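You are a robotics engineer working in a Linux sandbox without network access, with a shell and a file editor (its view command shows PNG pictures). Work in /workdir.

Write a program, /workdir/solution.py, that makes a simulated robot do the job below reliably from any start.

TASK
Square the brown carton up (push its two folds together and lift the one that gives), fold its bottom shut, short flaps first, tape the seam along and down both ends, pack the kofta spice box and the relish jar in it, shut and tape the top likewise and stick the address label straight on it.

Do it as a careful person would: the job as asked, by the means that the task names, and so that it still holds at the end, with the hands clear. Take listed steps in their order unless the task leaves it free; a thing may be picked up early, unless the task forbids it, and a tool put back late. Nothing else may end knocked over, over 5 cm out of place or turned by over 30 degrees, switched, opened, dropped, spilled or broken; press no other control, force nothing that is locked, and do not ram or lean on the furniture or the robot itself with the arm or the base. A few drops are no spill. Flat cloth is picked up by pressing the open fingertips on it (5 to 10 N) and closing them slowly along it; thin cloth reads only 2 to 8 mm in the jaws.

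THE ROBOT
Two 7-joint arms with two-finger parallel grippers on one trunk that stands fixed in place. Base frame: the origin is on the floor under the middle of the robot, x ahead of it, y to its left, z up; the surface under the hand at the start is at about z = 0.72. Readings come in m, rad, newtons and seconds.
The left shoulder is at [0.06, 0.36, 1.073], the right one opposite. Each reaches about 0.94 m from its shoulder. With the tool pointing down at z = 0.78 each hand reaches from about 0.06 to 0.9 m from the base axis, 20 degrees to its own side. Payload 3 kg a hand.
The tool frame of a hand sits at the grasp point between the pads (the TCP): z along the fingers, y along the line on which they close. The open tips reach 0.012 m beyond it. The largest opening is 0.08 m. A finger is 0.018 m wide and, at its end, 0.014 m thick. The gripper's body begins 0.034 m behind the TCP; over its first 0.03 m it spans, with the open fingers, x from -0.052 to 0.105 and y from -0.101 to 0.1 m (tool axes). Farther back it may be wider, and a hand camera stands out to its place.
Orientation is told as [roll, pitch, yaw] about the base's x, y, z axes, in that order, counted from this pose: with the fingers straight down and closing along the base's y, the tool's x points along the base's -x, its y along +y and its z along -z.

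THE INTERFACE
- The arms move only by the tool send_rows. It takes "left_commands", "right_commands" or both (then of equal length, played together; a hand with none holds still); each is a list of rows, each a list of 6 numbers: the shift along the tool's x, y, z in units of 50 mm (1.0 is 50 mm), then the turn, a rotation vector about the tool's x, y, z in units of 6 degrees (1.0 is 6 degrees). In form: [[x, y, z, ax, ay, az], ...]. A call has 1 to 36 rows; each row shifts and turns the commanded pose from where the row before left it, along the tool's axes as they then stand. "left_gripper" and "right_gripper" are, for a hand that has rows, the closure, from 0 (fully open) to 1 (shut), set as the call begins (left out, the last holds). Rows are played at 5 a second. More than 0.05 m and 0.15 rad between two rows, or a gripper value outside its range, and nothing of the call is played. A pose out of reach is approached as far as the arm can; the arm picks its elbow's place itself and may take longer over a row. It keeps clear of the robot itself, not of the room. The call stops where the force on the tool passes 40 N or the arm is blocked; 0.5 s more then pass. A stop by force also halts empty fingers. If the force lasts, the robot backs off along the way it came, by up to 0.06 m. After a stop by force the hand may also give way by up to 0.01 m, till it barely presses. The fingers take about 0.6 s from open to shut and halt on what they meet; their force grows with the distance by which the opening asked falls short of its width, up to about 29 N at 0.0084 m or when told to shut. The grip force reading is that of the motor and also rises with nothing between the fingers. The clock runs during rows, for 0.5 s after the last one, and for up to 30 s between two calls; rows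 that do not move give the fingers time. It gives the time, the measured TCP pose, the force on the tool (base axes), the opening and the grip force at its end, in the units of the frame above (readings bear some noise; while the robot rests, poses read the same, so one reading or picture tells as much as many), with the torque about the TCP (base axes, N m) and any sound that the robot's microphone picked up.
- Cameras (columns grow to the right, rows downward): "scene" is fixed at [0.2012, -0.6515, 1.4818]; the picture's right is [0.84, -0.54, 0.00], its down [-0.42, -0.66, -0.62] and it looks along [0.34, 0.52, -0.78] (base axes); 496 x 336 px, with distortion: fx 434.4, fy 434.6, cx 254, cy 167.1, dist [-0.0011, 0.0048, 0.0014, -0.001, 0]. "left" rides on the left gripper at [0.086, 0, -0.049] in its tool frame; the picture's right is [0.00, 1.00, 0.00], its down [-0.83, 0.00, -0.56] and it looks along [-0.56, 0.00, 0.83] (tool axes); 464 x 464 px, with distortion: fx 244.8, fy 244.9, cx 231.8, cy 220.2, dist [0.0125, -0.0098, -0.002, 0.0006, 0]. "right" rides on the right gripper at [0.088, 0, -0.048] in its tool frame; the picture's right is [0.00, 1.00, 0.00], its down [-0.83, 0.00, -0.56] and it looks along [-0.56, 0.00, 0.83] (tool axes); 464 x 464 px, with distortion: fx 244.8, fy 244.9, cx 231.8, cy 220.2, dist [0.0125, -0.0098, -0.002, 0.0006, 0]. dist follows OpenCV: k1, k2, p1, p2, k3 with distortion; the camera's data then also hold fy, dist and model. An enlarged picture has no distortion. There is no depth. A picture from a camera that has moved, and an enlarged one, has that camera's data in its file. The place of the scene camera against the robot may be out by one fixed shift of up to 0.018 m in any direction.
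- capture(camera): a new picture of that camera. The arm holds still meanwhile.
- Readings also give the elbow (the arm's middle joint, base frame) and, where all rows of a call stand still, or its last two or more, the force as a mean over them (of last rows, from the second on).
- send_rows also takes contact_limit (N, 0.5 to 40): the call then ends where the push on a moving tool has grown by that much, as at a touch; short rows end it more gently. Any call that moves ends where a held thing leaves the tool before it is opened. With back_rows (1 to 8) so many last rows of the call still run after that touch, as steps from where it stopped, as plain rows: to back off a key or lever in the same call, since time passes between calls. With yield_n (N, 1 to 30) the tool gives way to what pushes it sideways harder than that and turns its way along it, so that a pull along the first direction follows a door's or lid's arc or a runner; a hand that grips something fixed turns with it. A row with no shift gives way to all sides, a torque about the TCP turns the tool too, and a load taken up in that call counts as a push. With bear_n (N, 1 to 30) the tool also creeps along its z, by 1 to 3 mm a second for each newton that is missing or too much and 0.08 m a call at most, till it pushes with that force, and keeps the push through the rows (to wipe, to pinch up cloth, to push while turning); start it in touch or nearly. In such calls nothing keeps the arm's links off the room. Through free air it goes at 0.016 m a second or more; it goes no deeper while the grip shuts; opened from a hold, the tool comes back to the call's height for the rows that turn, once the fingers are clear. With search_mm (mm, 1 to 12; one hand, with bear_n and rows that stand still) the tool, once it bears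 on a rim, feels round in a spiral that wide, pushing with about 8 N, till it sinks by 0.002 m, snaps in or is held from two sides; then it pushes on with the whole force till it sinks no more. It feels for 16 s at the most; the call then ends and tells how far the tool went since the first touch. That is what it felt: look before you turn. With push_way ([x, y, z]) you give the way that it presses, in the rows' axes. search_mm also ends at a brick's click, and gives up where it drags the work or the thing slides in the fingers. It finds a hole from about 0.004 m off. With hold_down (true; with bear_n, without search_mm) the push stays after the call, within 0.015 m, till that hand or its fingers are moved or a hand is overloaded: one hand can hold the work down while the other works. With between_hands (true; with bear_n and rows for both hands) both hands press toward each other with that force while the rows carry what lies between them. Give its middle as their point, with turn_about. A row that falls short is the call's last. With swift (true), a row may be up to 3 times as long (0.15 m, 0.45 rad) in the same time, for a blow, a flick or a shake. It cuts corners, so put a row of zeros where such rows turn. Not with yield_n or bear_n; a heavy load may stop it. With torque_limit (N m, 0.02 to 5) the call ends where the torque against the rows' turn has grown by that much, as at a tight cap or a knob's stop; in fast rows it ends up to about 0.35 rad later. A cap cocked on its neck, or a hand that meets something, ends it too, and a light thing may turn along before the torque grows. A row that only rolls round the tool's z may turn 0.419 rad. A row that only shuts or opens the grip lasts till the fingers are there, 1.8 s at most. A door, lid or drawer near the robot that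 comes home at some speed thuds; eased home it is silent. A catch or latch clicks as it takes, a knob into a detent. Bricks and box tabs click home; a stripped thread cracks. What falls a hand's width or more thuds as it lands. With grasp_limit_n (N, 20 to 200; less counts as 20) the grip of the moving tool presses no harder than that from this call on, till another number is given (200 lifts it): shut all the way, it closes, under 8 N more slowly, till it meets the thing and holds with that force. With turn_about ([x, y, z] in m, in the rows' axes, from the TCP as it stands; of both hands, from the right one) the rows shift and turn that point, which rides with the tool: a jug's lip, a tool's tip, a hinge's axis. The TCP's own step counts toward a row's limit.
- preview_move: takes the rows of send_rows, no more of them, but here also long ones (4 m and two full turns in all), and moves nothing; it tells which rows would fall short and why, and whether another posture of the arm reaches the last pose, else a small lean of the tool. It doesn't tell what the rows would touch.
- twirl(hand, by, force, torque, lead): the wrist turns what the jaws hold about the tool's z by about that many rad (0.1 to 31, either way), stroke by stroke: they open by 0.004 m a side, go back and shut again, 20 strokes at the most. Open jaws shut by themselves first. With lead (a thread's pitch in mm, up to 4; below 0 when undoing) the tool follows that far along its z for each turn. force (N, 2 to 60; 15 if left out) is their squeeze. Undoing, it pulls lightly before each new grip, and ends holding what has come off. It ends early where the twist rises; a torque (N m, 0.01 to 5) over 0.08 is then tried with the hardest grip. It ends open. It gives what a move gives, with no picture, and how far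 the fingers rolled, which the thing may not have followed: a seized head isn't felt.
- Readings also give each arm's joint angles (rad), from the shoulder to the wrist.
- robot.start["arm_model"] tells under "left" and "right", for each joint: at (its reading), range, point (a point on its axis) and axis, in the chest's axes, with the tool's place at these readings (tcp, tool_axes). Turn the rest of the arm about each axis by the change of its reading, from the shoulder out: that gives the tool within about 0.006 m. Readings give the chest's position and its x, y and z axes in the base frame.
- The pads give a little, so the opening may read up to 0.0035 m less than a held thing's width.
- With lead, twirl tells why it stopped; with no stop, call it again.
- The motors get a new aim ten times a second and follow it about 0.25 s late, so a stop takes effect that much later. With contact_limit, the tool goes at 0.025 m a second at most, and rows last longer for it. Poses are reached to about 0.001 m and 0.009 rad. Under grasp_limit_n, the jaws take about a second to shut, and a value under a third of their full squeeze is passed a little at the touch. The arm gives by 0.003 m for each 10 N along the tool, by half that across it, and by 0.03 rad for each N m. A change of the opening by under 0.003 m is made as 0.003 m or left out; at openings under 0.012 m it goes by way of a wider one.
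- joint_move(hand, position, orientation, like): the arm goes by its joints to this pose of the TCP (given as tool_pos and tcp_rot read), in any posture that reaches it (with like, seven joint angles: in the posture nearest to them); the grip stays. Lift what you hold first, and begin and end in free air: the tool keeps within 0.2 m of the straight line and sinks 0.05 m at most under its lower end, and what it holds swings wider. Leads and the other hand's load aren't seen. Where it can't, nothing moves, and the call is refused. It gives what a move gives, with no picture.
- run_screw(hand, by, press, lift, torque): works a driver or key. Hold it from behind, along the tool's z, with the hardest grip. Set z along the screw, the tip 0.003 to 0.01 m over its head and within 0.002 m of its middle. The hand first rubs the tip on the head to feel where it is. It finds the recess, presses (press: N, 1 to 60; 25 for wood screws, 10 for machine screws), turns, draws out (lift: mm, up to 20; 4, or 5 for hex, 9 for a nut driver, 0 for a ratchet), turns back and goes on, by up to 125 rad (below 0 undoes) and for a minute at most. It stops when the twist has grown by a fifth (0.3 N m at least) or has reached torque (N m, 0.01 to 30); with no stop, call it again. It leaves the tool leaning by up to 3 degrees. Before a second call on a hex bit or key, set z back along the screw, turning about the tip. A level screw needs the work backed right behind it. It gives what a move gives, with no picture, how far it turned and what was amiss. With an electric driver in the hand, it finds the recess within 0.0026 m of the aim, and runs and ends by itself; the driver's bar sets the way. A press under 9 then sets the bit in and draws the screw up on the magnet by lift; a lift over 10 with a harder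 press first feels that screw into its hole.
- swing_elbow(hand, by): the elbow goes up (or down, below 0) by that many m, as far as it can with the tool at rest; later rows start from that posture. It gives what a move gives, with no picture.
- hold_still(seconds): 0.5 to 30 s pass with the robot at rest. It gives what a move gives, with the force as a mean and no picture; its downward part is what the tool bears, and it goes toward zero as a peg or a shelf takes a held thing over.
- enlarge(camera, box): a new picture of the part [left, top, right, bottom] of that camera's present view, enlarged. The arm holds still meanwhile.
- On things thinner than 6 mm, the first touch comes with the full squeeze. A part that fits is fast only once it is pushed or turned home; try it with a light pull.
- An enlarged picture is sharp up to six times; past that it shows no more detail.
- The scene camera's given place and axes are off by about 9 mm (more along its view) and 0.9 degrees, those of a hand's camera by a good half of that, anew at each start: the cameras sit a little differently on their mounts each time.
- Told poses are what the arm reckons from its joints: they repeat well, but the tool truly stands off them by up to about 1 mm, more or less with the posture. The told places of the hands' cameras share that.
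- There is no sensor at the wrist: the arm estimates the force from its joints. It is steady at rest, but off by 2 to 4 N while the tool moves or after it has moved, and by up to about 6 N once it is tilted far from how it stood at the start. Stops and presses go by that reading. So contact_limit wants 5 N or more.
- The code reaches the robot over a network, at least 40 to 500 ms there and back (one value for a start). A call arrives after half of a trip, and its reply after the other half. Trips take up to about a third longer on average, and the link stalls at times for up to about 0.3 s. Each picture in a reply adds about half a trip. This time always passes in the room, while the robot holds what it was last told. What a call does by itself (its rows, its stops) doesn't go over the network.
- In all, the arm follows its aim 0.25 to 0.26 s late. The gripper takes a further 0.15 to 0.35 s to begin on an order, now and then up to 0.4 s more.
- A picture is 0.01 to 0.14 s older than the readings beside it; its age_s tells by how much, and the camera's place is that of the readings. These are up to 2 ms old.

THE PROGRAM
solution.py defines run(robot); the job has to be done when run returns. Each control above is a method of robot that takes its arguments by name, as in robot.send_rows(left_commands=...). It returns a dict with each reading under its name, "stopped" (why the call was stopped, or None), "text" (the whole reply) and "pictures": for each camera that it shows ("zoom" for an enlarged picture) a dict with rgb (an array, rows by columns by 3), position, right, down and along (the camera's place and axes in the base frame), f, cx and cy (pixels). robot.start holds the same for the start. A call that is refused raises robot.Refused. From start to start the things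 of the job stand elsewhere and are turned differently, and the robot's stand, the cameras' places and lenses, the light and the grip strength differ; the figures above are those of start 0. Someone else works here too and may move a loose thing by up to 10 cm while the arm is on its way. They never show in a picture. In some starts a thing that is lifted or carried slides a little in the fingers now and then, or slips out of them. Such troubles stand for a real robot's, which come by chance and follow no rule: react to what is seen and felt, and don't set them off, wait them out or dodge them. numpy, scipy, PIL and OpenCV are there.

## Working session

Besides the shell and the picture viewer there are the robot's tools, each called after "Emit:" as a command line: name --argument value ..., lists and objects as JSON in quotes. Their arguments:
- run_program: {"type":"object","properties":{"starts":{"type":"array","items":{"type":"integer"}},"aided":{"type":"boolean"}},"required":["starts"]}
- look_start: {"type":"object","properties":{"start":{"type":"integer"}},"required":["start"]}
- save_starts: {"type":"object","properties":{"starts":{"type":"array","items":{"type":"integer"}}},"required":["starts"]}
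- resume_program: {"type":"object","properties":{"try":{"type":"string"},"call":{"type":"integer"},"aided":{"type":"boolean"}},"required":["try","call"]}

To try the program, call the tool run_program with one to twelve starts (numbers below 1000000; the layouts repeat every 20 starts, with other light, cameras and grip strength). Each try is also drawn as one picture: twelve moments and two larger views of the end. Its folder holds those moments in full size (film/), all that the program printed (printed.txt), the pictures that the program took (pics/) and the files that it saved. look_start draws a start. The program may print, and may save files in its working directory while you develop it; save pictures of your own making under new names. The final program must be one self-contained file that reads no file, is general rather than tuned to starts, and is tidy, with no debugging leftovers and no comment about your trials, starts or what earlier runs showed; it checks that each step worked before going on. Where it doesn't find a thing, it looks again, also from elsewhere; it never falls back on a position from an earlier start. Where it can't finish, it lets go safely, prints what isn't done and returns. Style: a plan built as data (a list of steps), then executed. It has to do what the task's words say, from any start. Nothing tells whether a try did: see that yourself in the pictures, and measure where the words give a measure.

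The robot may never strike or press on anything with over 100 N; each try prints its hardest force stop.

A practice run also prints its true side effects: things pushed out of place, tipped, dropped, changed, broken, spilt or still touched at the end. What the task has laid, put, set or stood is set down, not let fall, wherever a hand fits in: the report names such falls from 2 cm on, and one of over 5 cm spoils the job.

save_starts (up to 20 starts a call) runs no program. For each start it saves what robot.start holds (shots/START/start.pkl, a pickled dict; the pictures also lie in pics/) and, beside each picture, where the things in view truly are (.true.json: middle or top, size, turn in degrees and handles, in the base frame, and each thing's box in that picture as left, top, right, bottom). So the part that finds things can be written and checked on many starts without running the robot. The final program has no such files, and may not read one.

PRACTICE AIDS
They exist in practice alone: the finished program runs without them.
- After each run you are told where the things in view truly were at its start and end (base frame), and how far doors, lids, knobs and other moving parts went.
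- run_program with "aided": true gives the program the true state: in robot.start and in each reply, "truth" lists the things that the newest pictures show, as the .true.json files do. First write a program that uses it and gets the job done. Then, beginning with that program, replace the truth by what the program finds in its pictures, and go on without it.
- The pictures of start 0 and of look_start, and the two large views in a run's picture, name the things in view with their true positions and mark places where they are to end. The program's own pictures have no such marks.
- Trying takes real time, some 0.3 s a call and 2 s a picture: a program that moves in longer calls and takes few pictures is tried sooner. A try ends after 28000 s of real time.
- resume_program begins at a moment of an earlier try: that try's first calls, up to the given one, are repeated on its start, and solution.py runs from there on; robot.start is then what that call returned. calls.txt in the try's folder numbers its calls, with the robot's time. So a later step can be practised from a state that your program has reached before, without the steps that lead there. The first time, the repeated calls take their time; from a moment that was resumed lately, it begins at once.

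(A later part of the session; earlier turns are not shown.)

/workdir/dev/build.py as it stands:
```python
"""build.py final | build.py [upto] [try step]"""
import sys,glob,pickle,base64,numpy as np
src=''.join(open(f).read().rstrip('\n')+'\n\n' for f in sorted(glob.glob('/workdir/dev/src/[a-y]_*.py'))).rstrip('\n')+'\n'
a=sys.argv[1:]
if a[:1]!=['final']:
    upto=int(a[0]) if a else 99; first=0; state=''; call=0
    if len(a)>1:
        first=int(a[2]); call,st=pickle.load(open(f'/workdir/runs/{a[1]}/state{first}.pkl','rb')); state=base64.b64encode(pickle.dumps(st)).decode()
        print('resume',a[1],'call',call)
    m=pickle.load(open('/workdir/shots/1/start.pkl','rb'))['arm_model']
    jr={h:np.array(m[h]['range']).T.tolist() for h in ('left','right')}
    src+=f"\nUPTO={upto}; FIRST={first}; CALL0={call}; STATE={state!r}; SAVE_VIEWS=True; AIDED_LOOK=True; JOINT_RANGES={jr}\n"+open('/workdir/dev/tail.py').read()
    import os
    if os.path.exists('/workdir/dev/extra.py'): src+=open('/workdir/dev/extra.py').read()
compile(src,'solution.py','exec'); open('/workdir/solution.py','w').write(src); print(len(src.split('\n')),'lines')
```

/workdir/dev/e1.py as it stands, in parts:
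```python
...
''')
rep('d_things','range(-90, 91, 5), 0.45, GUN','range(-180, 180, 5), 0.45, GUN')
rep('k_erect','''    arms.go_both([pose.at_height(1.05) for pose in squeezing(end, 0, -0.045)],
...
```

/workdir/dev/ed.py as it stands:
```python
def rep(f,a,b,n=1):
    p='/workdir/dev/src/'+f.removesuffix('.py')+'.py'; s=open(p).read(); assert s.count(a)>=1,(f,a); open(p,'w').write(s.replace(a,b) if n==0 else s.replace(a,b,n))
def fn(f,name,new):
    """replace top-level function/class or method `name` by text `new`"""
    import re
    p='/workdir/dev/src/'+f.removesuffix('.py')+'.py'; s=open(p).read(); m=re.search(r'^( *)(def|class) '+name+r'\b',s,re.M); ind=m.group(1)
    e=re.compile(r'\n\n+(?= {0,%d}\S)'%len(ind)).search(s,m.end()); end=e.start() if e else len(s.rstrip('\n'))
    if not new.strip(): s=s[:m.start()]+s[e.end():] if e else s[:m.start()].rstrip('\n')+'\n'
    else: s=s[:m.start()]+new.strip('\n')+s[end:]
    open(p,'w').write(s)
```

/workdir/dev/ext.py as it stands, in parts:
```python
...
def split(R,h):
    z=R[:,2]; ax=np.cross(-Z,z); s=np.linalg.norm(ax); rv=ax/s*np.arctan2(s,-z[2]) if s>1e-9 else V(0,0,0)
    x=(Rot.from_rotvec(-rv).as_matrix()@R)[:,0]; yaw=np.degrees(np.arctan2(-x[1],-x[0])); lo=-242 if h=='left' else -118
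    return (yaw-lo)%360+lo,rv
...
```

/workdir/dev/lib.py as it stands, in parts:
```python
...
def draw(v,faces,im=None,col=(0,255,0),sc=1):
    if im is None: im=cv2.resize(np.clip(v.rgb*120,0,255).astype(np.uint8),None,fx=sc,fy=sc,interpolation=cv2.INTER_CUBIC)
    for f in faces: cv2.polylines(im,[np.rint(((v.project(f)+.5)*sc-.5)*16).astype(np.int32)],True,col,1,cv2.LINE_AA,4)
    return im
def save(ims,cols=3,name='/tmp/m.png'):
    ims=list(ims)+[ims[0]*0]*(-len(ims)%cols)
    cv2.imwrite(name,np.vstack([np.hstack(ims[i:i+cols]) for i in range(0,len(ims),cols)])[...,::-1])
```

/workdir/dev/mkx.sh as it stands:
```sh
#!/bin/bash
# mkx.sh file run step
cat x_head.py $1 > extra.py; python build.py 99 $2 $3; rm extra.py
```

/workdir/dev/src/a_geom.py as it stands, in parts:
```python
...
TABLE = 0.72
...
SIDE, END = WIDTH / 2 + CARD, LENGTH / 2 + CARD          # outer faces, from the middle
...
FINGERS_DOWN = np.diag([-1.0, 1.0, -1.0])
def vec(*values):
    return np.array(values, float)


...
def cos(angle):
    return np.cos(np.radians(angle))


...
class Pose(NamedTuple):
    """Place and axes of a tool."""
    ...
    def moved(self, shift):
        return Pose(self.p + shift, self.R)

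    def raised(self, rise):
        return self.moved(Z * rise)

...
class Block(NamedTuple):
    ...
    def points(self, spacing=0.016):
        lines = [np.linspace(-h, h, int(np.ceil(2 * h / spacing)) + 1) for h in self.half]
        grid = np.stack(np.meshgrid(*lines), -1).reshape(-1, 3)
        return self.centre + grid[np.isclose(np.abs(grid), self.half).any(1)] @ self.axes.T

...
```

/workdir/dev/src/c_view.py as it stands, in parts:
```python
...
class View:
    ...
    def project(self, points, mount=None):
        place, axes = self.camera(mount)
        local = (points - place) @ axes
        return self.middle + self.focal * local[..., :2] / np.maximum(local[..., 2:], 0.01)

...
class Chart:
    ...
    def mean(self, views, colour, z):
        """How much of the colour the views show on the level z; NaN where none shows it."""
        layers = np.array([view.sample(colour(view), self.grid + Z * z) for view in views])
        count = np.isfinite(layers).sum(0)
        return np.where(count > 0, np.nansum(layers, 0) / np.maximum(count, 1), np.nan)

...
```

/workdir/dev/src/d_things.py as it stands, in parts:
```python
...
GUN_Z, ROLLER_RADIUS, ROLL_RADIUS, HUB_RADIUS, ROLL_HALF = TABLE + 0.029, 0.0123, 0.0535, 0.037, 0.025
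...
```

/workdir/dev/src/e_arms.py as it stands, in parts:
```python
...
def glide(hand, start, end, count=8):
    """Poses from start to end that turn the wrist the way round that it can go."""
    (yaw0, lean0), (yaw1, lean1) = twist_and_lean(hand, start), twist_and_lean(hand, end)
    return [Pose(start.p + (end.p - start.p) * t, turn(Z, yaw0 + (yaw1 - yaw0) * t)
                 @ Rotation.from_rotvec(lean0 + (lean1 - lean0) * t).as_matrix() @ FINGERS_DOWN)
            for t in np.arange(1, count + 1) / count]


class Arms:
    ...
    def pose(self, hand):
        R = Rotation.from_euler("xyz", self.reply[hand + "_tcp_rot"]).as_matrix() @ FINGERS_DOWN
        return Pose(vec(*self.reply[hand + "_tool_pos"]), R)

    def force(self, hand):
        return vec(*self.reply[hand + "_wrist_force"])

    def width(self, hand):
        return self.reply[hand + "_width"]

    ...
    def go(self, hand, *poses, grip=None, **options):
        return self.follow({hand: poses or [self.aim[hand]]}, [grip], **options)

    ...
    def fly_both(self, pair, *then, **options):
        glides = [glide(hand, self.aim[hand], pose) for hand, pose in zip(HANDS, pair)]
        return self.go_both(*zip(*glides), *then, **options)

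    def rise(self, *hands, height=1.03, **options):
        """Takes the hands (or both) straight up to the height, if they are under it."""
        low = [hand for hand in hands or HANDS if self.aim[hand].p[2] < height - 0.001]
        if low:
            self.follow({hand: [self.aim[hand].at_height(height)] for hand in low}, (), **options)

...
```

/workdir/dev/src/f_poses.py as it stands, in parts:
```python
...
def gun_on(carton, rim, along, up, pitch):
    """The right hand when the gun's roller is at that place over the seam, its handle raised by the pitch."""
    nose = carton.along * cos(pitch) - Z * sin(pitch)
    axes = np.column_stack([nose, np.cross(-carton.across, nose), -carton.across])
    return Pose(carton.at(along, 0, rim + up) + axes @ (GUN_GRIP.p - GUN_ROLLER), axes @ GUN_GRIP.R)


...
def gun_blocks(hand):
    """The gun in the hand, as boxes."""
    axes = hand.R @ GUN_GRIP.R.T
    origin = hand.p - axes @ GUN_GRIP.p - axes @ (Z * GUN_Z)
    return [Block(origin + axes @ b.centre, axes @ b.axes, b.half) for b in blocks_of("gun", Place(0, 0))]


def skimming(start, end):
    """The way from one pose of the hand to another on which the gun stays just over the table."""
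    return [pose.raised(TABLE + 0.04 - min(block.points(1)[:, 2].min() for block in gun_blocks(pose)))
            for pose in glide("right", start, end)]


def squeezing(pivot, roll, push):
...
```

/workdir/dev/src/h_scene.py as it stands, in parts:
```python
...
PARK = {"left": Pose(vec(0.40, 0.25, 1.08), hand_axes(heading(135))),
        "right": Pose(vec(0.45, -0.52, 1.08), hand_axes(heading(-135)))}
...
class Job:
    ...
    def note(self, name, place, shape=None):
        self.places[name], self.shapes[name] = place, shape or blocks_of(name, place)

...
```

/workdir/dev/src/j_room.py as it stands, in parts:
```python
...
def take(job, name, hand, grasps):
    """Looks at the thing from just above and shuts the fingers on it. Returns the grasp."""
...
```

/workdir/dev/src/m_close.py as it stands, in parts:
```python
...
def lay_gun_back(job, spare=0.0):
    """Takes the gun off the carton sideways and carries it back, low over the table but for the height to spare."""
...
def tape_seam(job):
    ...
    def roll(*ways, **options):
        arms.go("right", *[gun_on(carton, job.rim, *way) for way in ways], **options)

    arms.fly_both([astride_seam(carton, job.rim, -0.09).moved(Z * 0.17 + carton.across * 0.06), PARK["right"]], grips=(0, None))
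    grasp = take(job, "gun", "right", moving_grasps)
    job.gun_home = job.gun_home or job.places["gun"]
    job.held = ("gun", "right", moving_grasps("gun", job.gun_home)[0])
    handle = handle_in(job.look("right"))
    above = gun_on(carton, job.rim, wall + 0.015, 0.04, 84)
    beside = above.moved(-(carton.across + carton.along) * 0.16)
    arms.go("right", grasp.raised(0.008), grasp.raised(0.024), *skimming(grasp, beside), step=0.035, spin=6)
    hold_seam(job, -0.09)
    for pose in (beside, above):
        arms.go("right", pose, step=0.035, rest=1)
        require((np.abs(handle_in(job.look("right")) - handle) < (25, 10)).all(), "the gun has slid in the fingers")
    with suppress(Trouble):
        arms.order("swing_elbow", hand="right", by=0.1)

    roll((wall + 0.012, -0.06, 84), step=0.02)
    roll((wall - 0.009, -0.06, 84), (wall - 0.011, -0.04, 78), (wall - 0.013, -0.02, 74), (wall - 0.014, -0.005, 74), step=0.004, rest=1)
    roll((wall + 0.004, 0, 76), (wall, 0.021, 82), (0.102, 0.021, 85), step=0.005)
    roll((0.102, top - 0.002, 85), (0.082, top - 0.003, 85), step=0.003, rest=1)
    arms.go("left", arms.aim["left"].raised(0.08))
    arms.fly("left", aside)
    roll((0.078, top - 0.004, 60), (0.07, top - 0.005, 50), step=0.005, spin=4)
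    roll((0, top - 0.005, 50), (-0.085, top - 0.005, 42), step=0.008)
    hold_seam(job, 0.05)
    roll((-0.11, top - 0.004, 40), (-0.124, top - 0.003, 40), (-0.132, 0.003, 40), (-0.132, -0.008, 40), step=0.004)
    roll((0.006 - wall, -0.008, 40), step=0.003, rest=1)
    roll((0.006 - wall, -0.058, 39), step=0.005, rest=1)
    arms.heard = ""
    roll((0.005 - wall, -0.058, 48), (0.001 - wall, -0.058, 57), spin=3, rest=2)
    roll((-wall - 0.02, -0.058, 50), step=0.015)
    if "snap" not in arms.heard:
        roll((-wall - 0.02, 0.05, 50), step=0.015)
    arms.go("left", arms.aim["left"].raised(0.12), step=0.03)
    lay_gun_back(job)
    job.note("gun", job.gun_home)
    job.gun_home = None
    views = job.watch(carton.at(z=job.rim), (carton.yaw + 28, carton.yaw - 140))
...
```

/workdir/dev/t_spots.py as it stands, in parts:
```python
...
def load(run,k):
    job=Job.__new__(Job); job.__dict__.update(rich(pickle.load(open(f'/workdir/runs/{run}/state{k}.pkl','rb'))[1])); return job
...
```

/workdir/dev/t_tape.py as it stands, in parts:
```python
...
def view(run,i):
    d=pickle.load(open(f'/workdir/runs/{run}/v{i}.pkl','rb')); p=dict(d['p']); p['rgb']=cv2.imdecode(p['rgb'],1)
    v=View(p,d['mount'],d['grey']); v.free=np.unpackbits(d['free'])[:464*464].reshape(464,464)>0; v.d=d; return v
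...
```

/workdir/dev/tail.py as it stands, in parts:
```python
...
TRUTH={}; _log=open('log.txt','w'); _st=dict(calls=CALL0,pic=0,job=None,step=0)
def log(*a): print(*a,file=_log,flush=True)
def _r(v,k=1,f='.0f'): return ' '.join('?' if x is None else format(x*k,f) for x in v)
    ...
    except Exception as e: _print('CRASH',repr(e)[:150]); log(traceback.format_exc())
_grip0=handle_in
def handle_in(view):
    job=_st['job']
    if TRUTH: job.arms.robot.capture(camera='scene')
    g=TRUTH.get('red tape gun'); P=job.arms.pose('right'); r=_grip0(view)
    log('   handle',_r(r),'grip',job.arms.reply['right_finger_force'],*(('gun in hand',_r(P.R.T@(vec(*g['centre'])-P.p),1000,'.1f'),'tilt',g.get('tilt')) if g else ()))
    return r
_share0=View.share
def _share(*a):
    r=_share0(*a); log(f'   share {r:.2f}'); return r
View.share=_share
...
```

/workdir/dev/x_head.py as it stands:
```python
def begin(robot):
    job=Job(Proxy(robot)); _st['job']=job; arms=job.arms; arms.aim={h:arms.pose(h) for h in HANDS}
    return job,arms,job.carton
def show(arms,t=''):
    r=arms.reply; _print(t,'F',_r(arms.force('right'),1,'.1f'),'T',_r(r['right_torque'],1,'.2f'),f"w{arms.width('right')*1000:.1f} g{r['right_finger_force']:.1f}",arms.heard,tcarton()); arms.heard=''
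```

View /tmp/m.png

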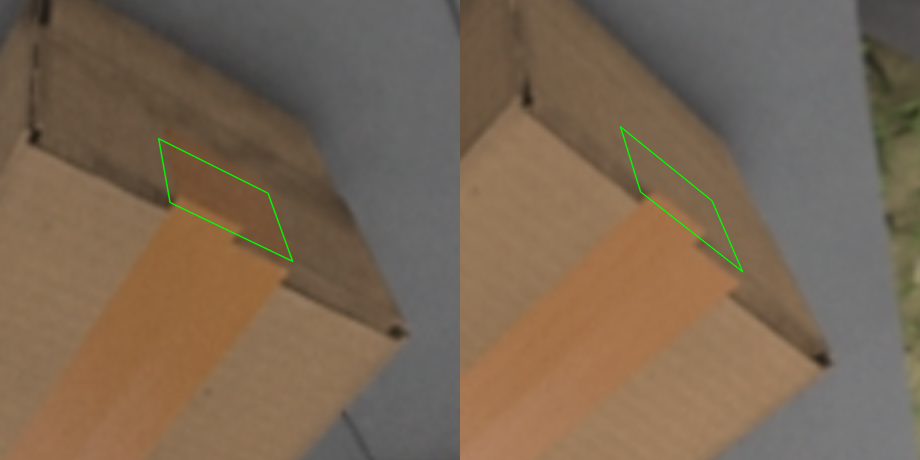

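```bash
cd /workdir/dev; cat > x1.py <<'EOF'
def inhand(job,t):
    arms=job.arms; arms.robot.capture(camera='right'); g=TRUTH['red tape gun']; P=arms.pose('right')
    _print(t,_r(P.R.T@(vec(*g['centre'])-P.p),1000,'.1f'),'tilt',g.get('tilt'),f"w{arms.width('right')*1000:.1f}",'T',_r(P.R.T@vec(*arms.reply['right_torque']),1,'.2f'),'F',_r(arms.force('right'),1,'.1f'))
def run(robot):
    job,arms,carton=begin(robot)
    arms.fly_both([PARK['left'],PARK['right']])
    wall=END+ROLLER_RADIUS; above = gun_on(carton, job.rim, wall + 0.015, 0.04, 84); beside = above.moved(-(carton.across + carton.along) * 0.16)
    for back in (0.0,0.003):
        globals()['GUN_GRIP']=Pose(vec(-0.032-back, -0.0172, -0.003), FINGERS_DOWN)
        grasp=take(job,'gun','right',moving_grasps); inhand(job,'held')
        arms.go('right',grasp.raised(.008),rest=1); inhand(job,'up8')
        arms.go('right',grasp.raised(.024),rest=1); inhand(job,'up24')
        arms.go('right',rest=15); inhand(job,'wait')
        way=skimming(grasp,beside)
        arms.go('right',*way[:4],step=.035,spin=6); inhand(job,'half')
        arms.go('right',*way[4:],step=.035,spin=6); inhand(job,'full')
        lay_gun_back(job); job.note('gun',job.places['gun']); arms.rise()
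EOF
./mkx.sh x1.py 086_start5 8
```

```text
resume 086_start5 call 132
2057 lines
```

Emit:
resume_program --try "086_start5" --call 132 --aided true

```text
start 5: the program crashed; ended at 371 s after 36 calls; force stops 0; side effects: none; picture: runs/087_start5/film.png
truly, at the start (base frame, m): brown carton middle [0.518, -0.052, 0.722], turned -110.0 degrees; kofta spice box middle [0.519, 0.266, 0.74], turned -146.0 degrees; brown carton inside top [0.476, -0.037, 0.798], turned -110.0 degrees; relish jar middle [0.537, 0.155, 0.752], turned 51.0 degrees; address label middle [0.677, 0.128, 0.795], turned -95.0 degrees; leaflet middle [0.893, -0.073, 0.853], turned -89.0 degrees; brown carton front top flap middle [0.602, -0.083, 0.722], turned to 0.0 degrees (shut 90.0, open 0.0); brown carton left top flap middle [0.61, -0.048, 0.728], turned to 0.0 degrees (shut 90.0, open 0.0); brown carton back top flap middle [0.55, -0.224, 0.731], turned to 0.0 degrees (shut 90.0, open 0.0); label feeder middle [0.702, 0.126, 0.757], turned -95.0 degrees; brown carton right top flap middle [0.535, -0.255, 0.724], turned to -0.0 degrees (shut 90.0, open 0.0); brown carton left wall middle [0.53, -0.019, 0.728], turned to 2.0 degrees (shut 90.0, open 0.0); brown carton back wall middle [0.467, -0.193, 0.731], turned to 178.0 degrees (shut 90.0, open 0.0); brown carton right wall middle [0.455, -0.226, 0.724], turned to 2.0 degrees (shut 90.0, open 0.0); brown carton left bottom flap middle [0.45, 0.01, 0.728], turned to 0.0 degrees (shut 90.0, open 0.0); brown carton front bottom flap middle [0.435, -0.022, 0.722], turned to 0.0 degrees (shut 90.0, open 0.0)
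truly, at the end (base frame, m): brown carton middle [0.519, -0.066, 0.846], turned -150.0 degrees; kofta spice box middle [0.49, 0.3, 0.74], turned 0.0 degrees; relish jar middle [0.551, 0.15, 0.752], turned 51.0 degrees; address label middle [0.677, 0.128, 0.795], turned -95.0 degrees; red tape gun middle [0.559, -0.465, 0.749], turned -2.0 degrees; brown carton back wall middle [0.59, -0.202, 0.846], turned to 92.5 degrees (shut 90.0, open 0.0); brown carton back top flap middle [0.59, -0.2, 0.758], turned to 2.0 degrees (shut 90.0, open 0.0); brown carton back bottom flap middle [0.575, -0.175, 0.92], turned to 52.5 degrees (shut 90.0, open 0.0); brown carton right wall middle [0.458, -0.19, 0.846], turned to 87.5 degrees (shut 90.0, open 0.0); brown carton right bottom flap middle [0.491, -0.172, 0.894], turned to 88.7 degrees (shut 90.0, open 0.0); brown carton right top flap middle [0.458, -0.19, 0.762], turned to -0.0 degrees (shut 90.0, open 0.0); brown carton left bottom flap middle [0.617, -0.095, 0.894], turned to 88.5 degrees (shut 90.0, open 0.0); brown carton front bottom flap middle [0.532, -0.088, 0.925], turned to 42.3 degrees (shut 90.0, open 0.0); brown carton left wall middle [0.651, -0.078, 0.846], turned to 87.5 degrees (shut 90.0, open 0.0); brown carton left top flap middle [0.651, -0.078, 0.762], turned to 0.0 degrees (shut 90.0, open 0.0); brown carton front top flap middle [0.519, -0.066, 0.758], turned to 1.2 degrees (shut 90.0, open 0.0)
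truly, parts that move: brown carton front top flap turns from 90 (shut) to 0 (open) degrees: 0 at the start, -1.3 to 1.7 on the way, 1.2 at the end; brown carton left top flap turns from 90 (shut) to 0 (open) degrees: 0 at the start, 0 to 0 on the way, 0 at the end; brown carton back top flap turns from 90 (shut) to 0 (open) degrees: 0 at the start, 0 to 4 on the way, 2 at the end; brown carton right top flap turns from 90 (shut) to 0 (open) degrees: -0 at the start, -0 to -0 on the way, -0 at the end; brown carton left wall turns from 90 (shut) to 0 (open) degrees: 2 at the start, 2 to 135 on the way, 87.5 at the end; brown carton back wall turns from 90 (shut) to 0 (open) degrees: 178 at the start, 45 to 178 on the way, 92.5 at the end; brown carton right wall turns from 90 (shut) to 0 (open) degrees: 2 at the start, 2 to 135 on the way, 87.5 at the end; brown carton left bottom flap turns from 90 (shut) to 0 (open) degrees: 0 at the start, 0 to 112.9 on the way, 88.5 at the end
held -32.7 17.3 -3.7 tilt 0 w22.0 T -0.12 0.21 0.03 F 1.7 1.1 1.1
up8 -32.8 17.0 -4.6 tilt 0 w22.0 T 0.25 0.48 0.08 F 1.0 0.9 -4.3
up24 -33.1 16.8 -3.7 tilt 0 w22.0 T -0.08 0.48 0.05 F 1.1 -0.1 -4.2
wait -33.1 16.8 -3.7 tilt 0 w22.0 T -0.08 0.48 0.05 F 1.1 -0.2 -4.2
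half -33.3 16.9 -2.5 tilt 48 w22.0 T 0.15 0.48 0.10 F 1.3 0.8 -6.2
full -32.7 17.3 -2.3 tilt 92 w22.0 T -0.27 0.22 0.22 F -1.1 0.3 -7.0
held -36.2 16.7 -3.4 tilt 0 w22.0 T -0.04 0.38 -0.13 F 1.9 -0.2 0.2
up8 -36.4 17.0 -1.8 tilt 2 w22.0 T 0.18 0.58 0.10 F 0.7 1.0 -4.0
up24 -36.3 17.0 1.3 tilt 7 w22.0 T -0.05 0.46 0.02 F 3.0 -0.4 -6.1
wait -36.3 16.9 1.4 tilt 7 w22.0 T -0.06 0.49 0.03 F 3.2 -0.6 -6.1
Traceback (most recent call last):
  File "solution.py", line 2054, in run
    arms.go('right',*way[:4],step=.035,spin=6); inhand(job,'half')
    ~~~~~~~^^^^^^^^^^^^^^^^^^^^^^^^^^^^^^^^^^^
  File "solution.py", line 763, in go
    return self.follow({hand: poses or [self.aim[hand]]}, [grip], **options)
           ~~~~~~~~~~~^^^^^^^^^^^^^^^^^^^^^^^^^^^^^^^^^^^^^^^^^^^^^^^^^^^^^^
  File "solution.py", line 759, in follow
    raise Trouble(fault)
<run_path>.Trouble: stopped in row 7 (right hand): the held thing left the tool; the commanded pose is now the measured one
```

```bash
cd /workdir/dev; grep -B1 "handle" ../runs/086_start15/log.txt | grep look | awk '{print $2}' | tr '\n' ' '; grep -B1 "handle" ../runs/085_start16/log.txt | grep look | awk '{print $2}' | tr '\n' ' '; cat > t_h.py <<'EOF'
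from t_tape import *
import re
def ids(run): 
    L=open(f'/workdir/runs/{run}/log.txt').read().split('\n'); return [(re.search(r'v(\d+r)',L[i-1]).group(1),l) for i,l in enumerate(L) if l.startswith('   handle')]
if __name__=='__main__':
    ims=[]
    for run,ks in (('086_start15',(4,5)),('085_start16',(0,1)),('086_start2',(0,2)),('086_start5',(0,2))):
        I=ids(run)
        for k in ks:
            v=view(run,I[k][0]); im=draw(v,[]); ims.append(cv2.resize(im,None,fx=.75,fy=.75,interpolation=cv2.INTER_AREA))
    save(ims,4)
EOF
python t_h.py
```

```text
v140r v162r v168r v171r v316r v322r v344r v350r v353r v139r v145r 
```

View /tmp/m.png

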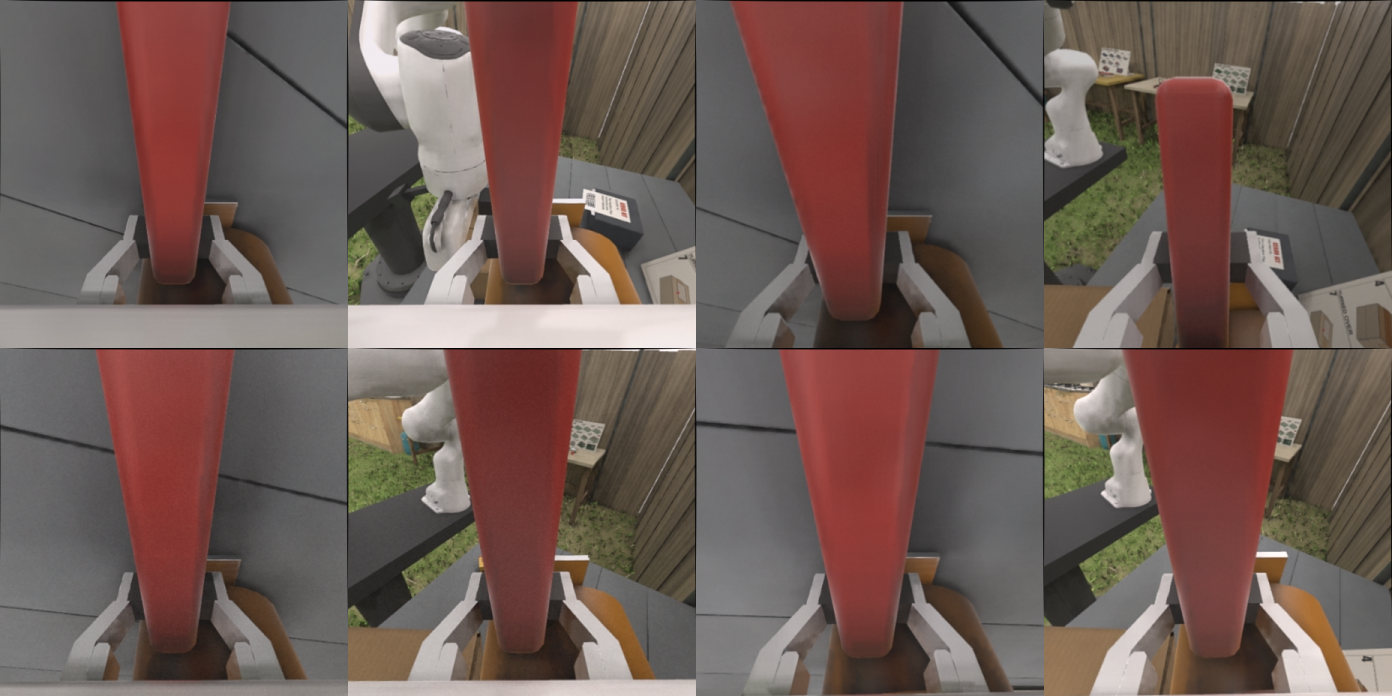

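```bash
cd /workdir/dev; cat > e3.py <<'EOF'
from ed import *
fn('d_things','handle_in','''def handle_in(view):
    """The width of the gun's handle and the row where it ends, in a picture from the hand that holds it."""
    red = (view.redness > 0.22) & (view.yellowness < 0.45 * view.redness)
    _, parts = cv2.connectedComponents(cv2.morphologyEx(red.astype(np.uint8), cv2.MORPH_OPEN, np.ones((5, 5), np.uint8)))
    column = int(view.project(view.told_place + view.told_axes[:, 2])[0])
    handle = (parts == parts[100, column]) & red
    fall = -gaussian_filter1d(np.log(view.rgb[300:, column - 12:column + 12, 0].mean(1) + 0.05), 1.5, order=1, mode="nearest")
    return vec(handle[20:60].sum(1).mean(), 300 + np.argmax(fall * np.roll(handle[300:, column], 6)))
''')
rep('d_things','int(view.project(view.told_place + view.told_axes[:, 2])[0])','int(view.middle[0])')
EOF
python e3.py; cat > t_h2.py <<'EOF'
from t_h import *
for d in sorted(glob.glob('/workdir/runs/08[3-6]_start*')):
    run=d.split('/')[-1]
    try: I=ids(run)
    except Exception as e: continue
    print(run,' '.join(('|' if l.endswith('tilt 0') else '')+'%d,%d'%tuple(handle_in(view(run,i))) for i,l in I))
EOF
python t_h2.py; python - <<'EOF'
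import json,glob,numpy as np,pickle
from scipy.spatial.transform import Rotation
for k in range(20):
    s=pickle.load(open(f'/workdir/shots/{k}/start.pkl','rb')); o=[]
    for h in ('left','right'):
        p=s['pictures'][h]; R=Rotation.from_euler('xyz',s[h+'_tcp_rot']).as_matrix()@np.diag([-1,1,-1])
        o.append(f"{np.round(R.T@(np.array(p['position'])-s[h+'_tool_pos'])*1000)} {np.degrees(np.arctan2(*(R.T@p['along'])[[0,2]])):.0f} f{p['f']:.0f} c{p['cx']:.0f},{p['cy']:.0f} {p['rgb'].shape[:2]}")
    print(k,*o)
EOF
```

```text
083_start14 
084_start14 
085_start11 |262,435 263,451 |243,424 246,438
085_start15 |155,392 154,392
085_start16 |218,426 0,300
085_start7 |233,433 |212,422 209,422 |217,423 218,423
086_start0 |198,402 197,402 197,402 |199,404 198,404 198,404
086_start11 |233,434 234,435 234,435 |241,434 241,437 242,410
086_start15 |150,385 |149,383 148,384 148,384 |144,379 143,380 |148,381 147,381 147,381
086_start16 |216,423 218,422 217,423 |218,427 217,427 217,426
086_start2 |175,406 174,407 173,407 |176,407 175,407 175,407 |182,409 181,409 181,409 |168,407 166,407 167,407 |173,409 172,409 172,409
086_start5 |202,413 214,412 213,412 |194,413 |203,413 401,407 |201,416 397,412
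0 [ 86.   1. -48.] -34 f245 c232,220 (464, 464) [ 88.   1. -47.] -34 f245 c232,220 (464, 464)
1 [ 87.   1. -49.] -34 f245 c232,220 (464, 464) [ 86.   1. -48.] -34 f245 c232,220 (464, 464)
2 [ 87.  -0. -49.] -34 f245 c232,220 (464, 464) [ 87.   0. -48.] -34 f245 c232,220 (464, 464)
3 [ 86.  -1. -49.] -34 f245 c232,220 (464, 464) [ 86.  -1. -48.] -34 f245 c232,220 (464, 464)
4 [ 85.  -1. -49.] -34 f245 c232,220 (464, 464) [ 86.  -1. -49.] -34 f245 c232,220 (464, 464)
5 [ 86.  -1. -49.] -34 f245 c232,220 (464, 464) [ 86.  -1. -48.] -34 f245 c232,220 (464, 464)
6 [ 87.   0. -49.] -34 f245 c232,220 (464, 464) [ 87.   1. -48.] -34 f245 c232,220 (464, 464)
7 [ 87.   0. -49.] -34 f245 c232,220 (464, 464) [ 87.   1. -48.] -34 f245 c232,220 (464, 464)
8 [ 85.   1. -49.] -34 f245 c232,220 (464, 464) [ 85.   0. -48.] -34 f245 c232,220 (464, 464)
9 [ 85.   1. -49.] -34 f245 c232,220 (464, 464) [ 85.   1. -48.] -34 f245 c232,220 (464, 464)
10 [ 86.  -1. -49.] -34 f245 c232,220 (464, 464) [ 86.  -1. -48.] -34 f245 c232,220 (464, 464)
11 [ 87.  -1. -49.] -34 f245 c232,220 (464, 464) [ 87.  -0. -48.] -34 f245 c232,220 (464, 464)
12 [ 87.   1. -49.] -34 f245 c232,220 (464, 464) [ 86.   1. -48.] -34 f245 c232,220 (464, 464)
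13 [ 85.  -0. -49.] -34 f245 c232,220 (464, 464) [ 86.  -0. -48.] -34 f245 c232,220 (464, 464)
14 [ 85.   1. -49.] -34 f245 c232,220 (464, 464) [ 85.   0. -48.] -34 f245 c232,220 (464, 464)
15 [ 87.  -0. -49.] -34 f245 c232,220 (464, 464) [ 87.   0. -48.] -34 f245 c232,220 (464, 464)
16 [ 86.   1. -49.] -34 f245 c232,220 (464, 464) [ 85.   0. -48.] -34 f245 c232,220 (464, 464)
17 [ 87.   0. -49.] -34 f245 c232,220 (464, 464) [ 86.   1. -48.] -34 f245 c232,220 (464, 464)
18 [ 87.  -0. -49.] -34 f245 c232,220 (464, 464) [ 87.   1. -48.] -34 f245 c232,220 (464, 464)
19 [ 86.   1. -49.] -34 f245 c232,220 (464, 464) [ 86.   1. -48.] -34 f245 c232,220 (464, 464)
```

```bash
cd /workdir/dev; cat > t_h3.py <<'EOF'
from t_h import *
ims=[]
for run,ks in (('085_start11',(0,1,2,3)),('086_start11',(3,5)),('086_start15',(0,4))):
    I=ids(run)
    for k in ks:
        v=view(run,I[k][0]); im=draw(v,[]); ims.append(cv2.resize(im[344:,170:290],None,fx=2,fy=2))
        print(run,k,' '.join(f'{x:.2f}' for x in np.log(v.rgb[372:460:4,222:242,0].mean(1)+.05)))
save(ims,4)
EOF
python t_h3.py
```

```text
085_start11 0 0.22 0.21 0.19 0.20 0.17 0.15 0.14 0.14 0.11 0.10 0.08 0.05 0.05 -0.00 0.00 -0.07 -0.16 -0.24 -0.29 -0.28 -0.75 -0.87
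085_start11 1 0.20 0.21 0.21 0.20 0.18 0.18 0.17 0.16 0.15 0.14 0.14 0.12 0.08 0.07 0.03 0.02 -0.04 -0.06 -0.06 -0.05 -0.49 -0.55
085_start11 2 0.11 0.09 0.07 0.05 0.04 0.03 0.02 0.02 -0.01 -0.04 -0.09 -0.10 -0.14 -0.22 -0.29 -0.32 -0.34 -0.77 -0.76 -0.65 -0.66 -0.65
085_start11 3 0.10 0.09 0.06 0.08 0.05 0.04 0.03 0.04 0.01 0.00 -0.03 -0.05 -0.10 -0.14 -0.17 -0.16 -0.14 -0.55 -0.49 -0.43 -0.37 -0.34
086_start11 3 0.12 0.10 0.08 0.07 0.05 0.04 0.02 0.01 -0.01 -0.04 -0.11 -0.11 -0.15 -0.23 -0.28 -0.31 -0.43 -0.89 -0.83 -0.73 -0.74 -0.72
086_start11 5 0.01 0.00 0.00 0.00 0.01 -0.03 -0.03 -0.05 -0.06 -0.07 -0.12 -0.14 -0.17 -0.21 -0.21 -0.23 -0.28 -0.59 -0.52 -0.47 -0.44 -0.40
086_start15 0 -0.46 -0.54 -0.62 -0.57 -1.03 -0.98 -0.93 -0.92 -0.94 0.15 0.27 0.33 0.32 0.34 0.35 0.35 0.36 0.36 0.37 0.37 0.37 0.37
086_start15 4 -0.53 -0.52 -0.94 -0.93 -0.86 -0.80 -0.79 -0.82 -0.88 0.14 0.27 0.33 0.32 0.34 0.35 0.35 0.36 0.35 0.35 0.36 0.36 0.36
```

View /tmp/m.png

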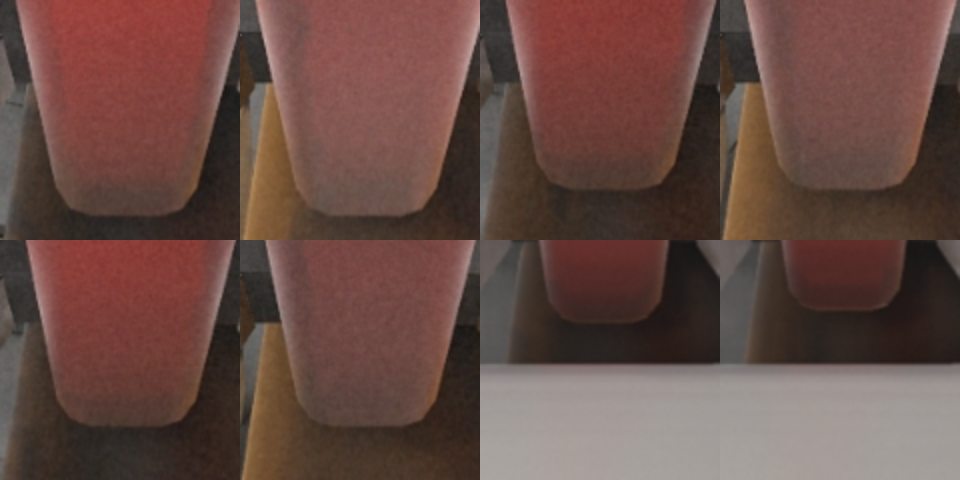

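```bash
cd /workdir/dev; cat > e3.py <<'EOF'
from ed import *
fn('d_things','handle_in','''def handle_in(view):
    """The width of the gun's handle and the row where it ends, in a picture from the hand that holds it."""
    red = (view.redness > 0.22) & (view.yellowness < 0.45 * view.redness)
    _, parts = cv2.connectedComponents(cv2.morphologyEx(red.astype(np.uint8), cv2.MORPH_OPEN, np.ones((5, 5), np.uint8)))
    column = int(view.middle[0])
    level = np.log(view.rgb[340:-4, column - 12:column + 12, 0].mean(1) + 0.05)
    return vec(((parts == parts[100, column]) & red)[20:60].sum(1).mean(),
               340 + np.argmin(gaussian_filter1d(level, 1.2, order=1, mode="nearest")))
''')
rep('m_close','< (25, 10)','< (45, 7)')
fn('f_poses','skimming','''def skimming(start, end):
    """The way from one pose of the hand to another on which the gun stays low; until it hangs, too low for its nose to droop."""
    poses = glide("right", start, end, 12)
    gaps = [np.interp(-pose.R[2, 2], (cos(70), cos(40)), (0.04, 0.003)) for pose in poses]
    return [pose.raised(TABLE + gap - min(block.points(1)[:, 2].min() for block in gun_blocks(pose))) for pose, gap in zip(poses, gaps)]
''')
rep('m_close','''grasp.raised(0.008), grasp.raised(0.024), *skimming(grasp, beside), step=0.035, spin=6)''','''grasp.raised(0.003), *skimming(grasp, beside), step=0.035, spin=6)''')
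rep('m_close','''    roll((0.006 - wall, -0.008, 40), step=0.003, rest=1)
    roll((0.006 - wall, -0.058, 39), step=0.005, rest=1)
''','''    roll((0.006 - wall, -0.006, 38), (0.011 - wall, -0.03, 35), (0.016 - wall, -0.058, 33), step=0.005)
''')
rep('m_close','''    roll((0.005 - wall, -0.058, 48), (0.001 - wall, -0.058, 57), spin=3, rest=2)''','''    roll((0.008 - wall, -0.058, 46), (0.001 - wall, -0.058, 57), spin=3, rest=2)''')
EOF
python e3.py; python t_h2.py; cat > x1.py <<'EOF'
GUN_GRIP=Pose(vec(-0.035, -0.0172, -0.003), FINGERS_DOWN)
EOF
cp x1.py extra.py; python build.py 9 086_start5 8; rm extra.py
```

```text
083_start14 
084_start14 
085_start11 |262,451 263,451 |243,438 246,438
085_start15 |155,392 154,392
085_start16 |218,426 0,451
085_start7 |233,433 |212,422 209,422 |217,423 218,423
086_start0 |198,402 197,402 197,402 |199,404 198,404 198,404
086_start11 |233,435 234,435 234,435 |241,437 241,437 242,437
086_start15 |150,385 |149,383 148,384 148,384 |144,379 143,379 |148,381 147,381 147,381
086_start16 |216,424 218,422 217,423 |218,427 217,427 217,427
086_start2 |175,406 174,407 173,407 |176,407 175,407 175,407 |182,409 181,409 181,409 |168,407 166,407 167,407 |173,409 172,409 172,409
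086_start5 |202,413 214,412 213,412 |194,413 |203,413 401,407 |201,417 397,412
resume 086_start5 call 132
2038 lines
```

Emit:
resume_program --try "086_start5" --call 132 --aided true

```text
start 5: the program ran to its end; ended at 486 s after 74 calls; force stops 0; side effects: none; picture: runs/088_start5/film.png
truly, at the start (base frame, m): brown carton middle [0.518, -0.052, 0.722], turned -110.0 degrees; kofta spice box middle [0.519, 0.266, 0.74], turned -146.0 degrees; brown carton inside top [0.476, -0.037, 0.798], turned -110.0 degrees; relish jar middle [0.537, 0.155, 0.752], turned 51.0 degrees; address label middle [0.677, 0.128, 0.795], turned -95.0 degrees; leaflet middle [0.893, -0.073, 0.853], turned -89.0 degrees; brown carton front top flap middle [0.602, -0.083, 0.722], turned to 0.0 degrees (shut 90.0, open 0.0); brown carton left top flap middle [0.61, -0.048, 0.728], turned to 0.0 degrees (shut 90.0, open 0.0); brown carton back top flap middle [0.55, -0.224, 0.731], turned to 0.0 degrees (shut 90.0, open 0.0); label feeder middle [0.702, 0.126, 0.757], turned -95.0 degrees; brown carton right top flap middle [0.535, -0.255, 0.724], turned to -0.0 degrees (shut 90.0, open 0.0); brown carton left wall middle [0.53, -0.019, 0.728], turned to 2.0 degrees (shut 90.0, open 0.0); brown carton back wall middle [0.467, -0.193, 0.731], turned to 178.0 degrees (shut 90.0, open 0.0); brown carton right wall middle [0.455, -0.226, 0.724], turned to 2.0 degrees (shut 90.0, open 0.0); brown carton left bottom flap middle [0.45, 0.01, 0.728], turned to 0.0 degrees (shut 90.0, open 0.0); brown carton front bottom flap middle [0.435, -0.022, 0.722], turned to 0.0 degrees (shut 90.0, open 0.0)
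truly, at the end (base frame, m): brown carton middle [0.518, -0.066, 0.846], turned -150.0 degrees; kofta spice box middle [0.49, 0.3, 0.74], turned 0.0 degrees; brown carton inside top [0.557, -0.132, 0.891], turned -150.0 degrees; relish jar middle [0.551, 0.15, 0.752], turned 51.0 degrees; address label middle [0.677, 0.128, 0.795], turned -95.0 degrees; brown carton left bottom flap middle [0.617, -0.095, 0.893], turned to 90.0 degrees (shut 90.0, open 0.0); brown carton right bottom flap middle [0.491, -0.172, 0.893], turned to 90.0 degrees (shut 90.0, open 0.0); brown carton back bottom flap middle [0.571, -0.169, 0.897], turned to 90.2 degrees (shut 90.0, open 0.0); brown carton front bottom flap middle [0.538, -0.099, 0.897], turned to 90.3 degrees (shut 90.0, open 0.0); brown carton left wall middle [0.651, -0.077, 0.846], turned to 87.4 degrees (shut 90.0, open 0.0); brown carton right wall middle [0.458, -0.19, 0.846], turned to 87.4 degrees (shut 90.0, open 0.0); brown carton back wall middle [0.59, -0.201, 0.846], turned to 92.6 degrees (shut 90.0, open 0.0); brown carton left top flap middle [0.651, -0.077, 0.762], turned to 0.0 degrees (shut 90.0, open 0.0); brown carton right top flap middle [0.458, -0.19, 0.762], turned to -0.0 degrees (shut 90.0, open 0.0); label feeder middle [0.702, 0.126, 0.757], turned -95.0 degrees; brown carton back top flap middle [0.59, -0.201, 0.758], turned to 1.5 degrees (shut 90.0, open 0.0)
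truly, parts that move: brown carton front top flap turns from 90 (shut) to 0 (open) degrees: 0 at the start, -0.2 to 1.8 on the way, 0.8 at the end; brown carton left top flap turns from 90 (shut) to 0 (open) degrees: 0 at the start, 0 to 0 on the way, 0 at the end; brown carton back top flap turns from 90 (shut) to 0 (open) degrees: 0 at the start, 0 to 2.8 on the way, 1.5 at the end; brown carton right top flap turns from 90 (shut) to 0 (open) degrees: -0 at the start, -0 to -0 on the way, -0 at the end; brown carton left wall turns from 90 (shut) to 0 (open) degrees: 2 at the start, 2 to 87.6 on the way, 87.4 at the end; brown carton back wall turns from 90 (shut) to 0 (open) degrees: 178 at the start, 92.4 to 178 on the way, 92.6 at the end; brown carton right wall turns from 90 (shut) to 0 (open) degrees: 2 at the start, 2 to 87.6 on the way, 87.4 at the end; brown carton left bottom flap turns from 90 (shut) to 0 (open) degrees: 0 at the start, 0 to 90 on the way, 90 at the end
Trouble on trying to tape the bottom: the gun has slid in the fingers
Stopped, as end of the practice. Not done: turn it upright; spread the top open; pack the spice box; pack the
```

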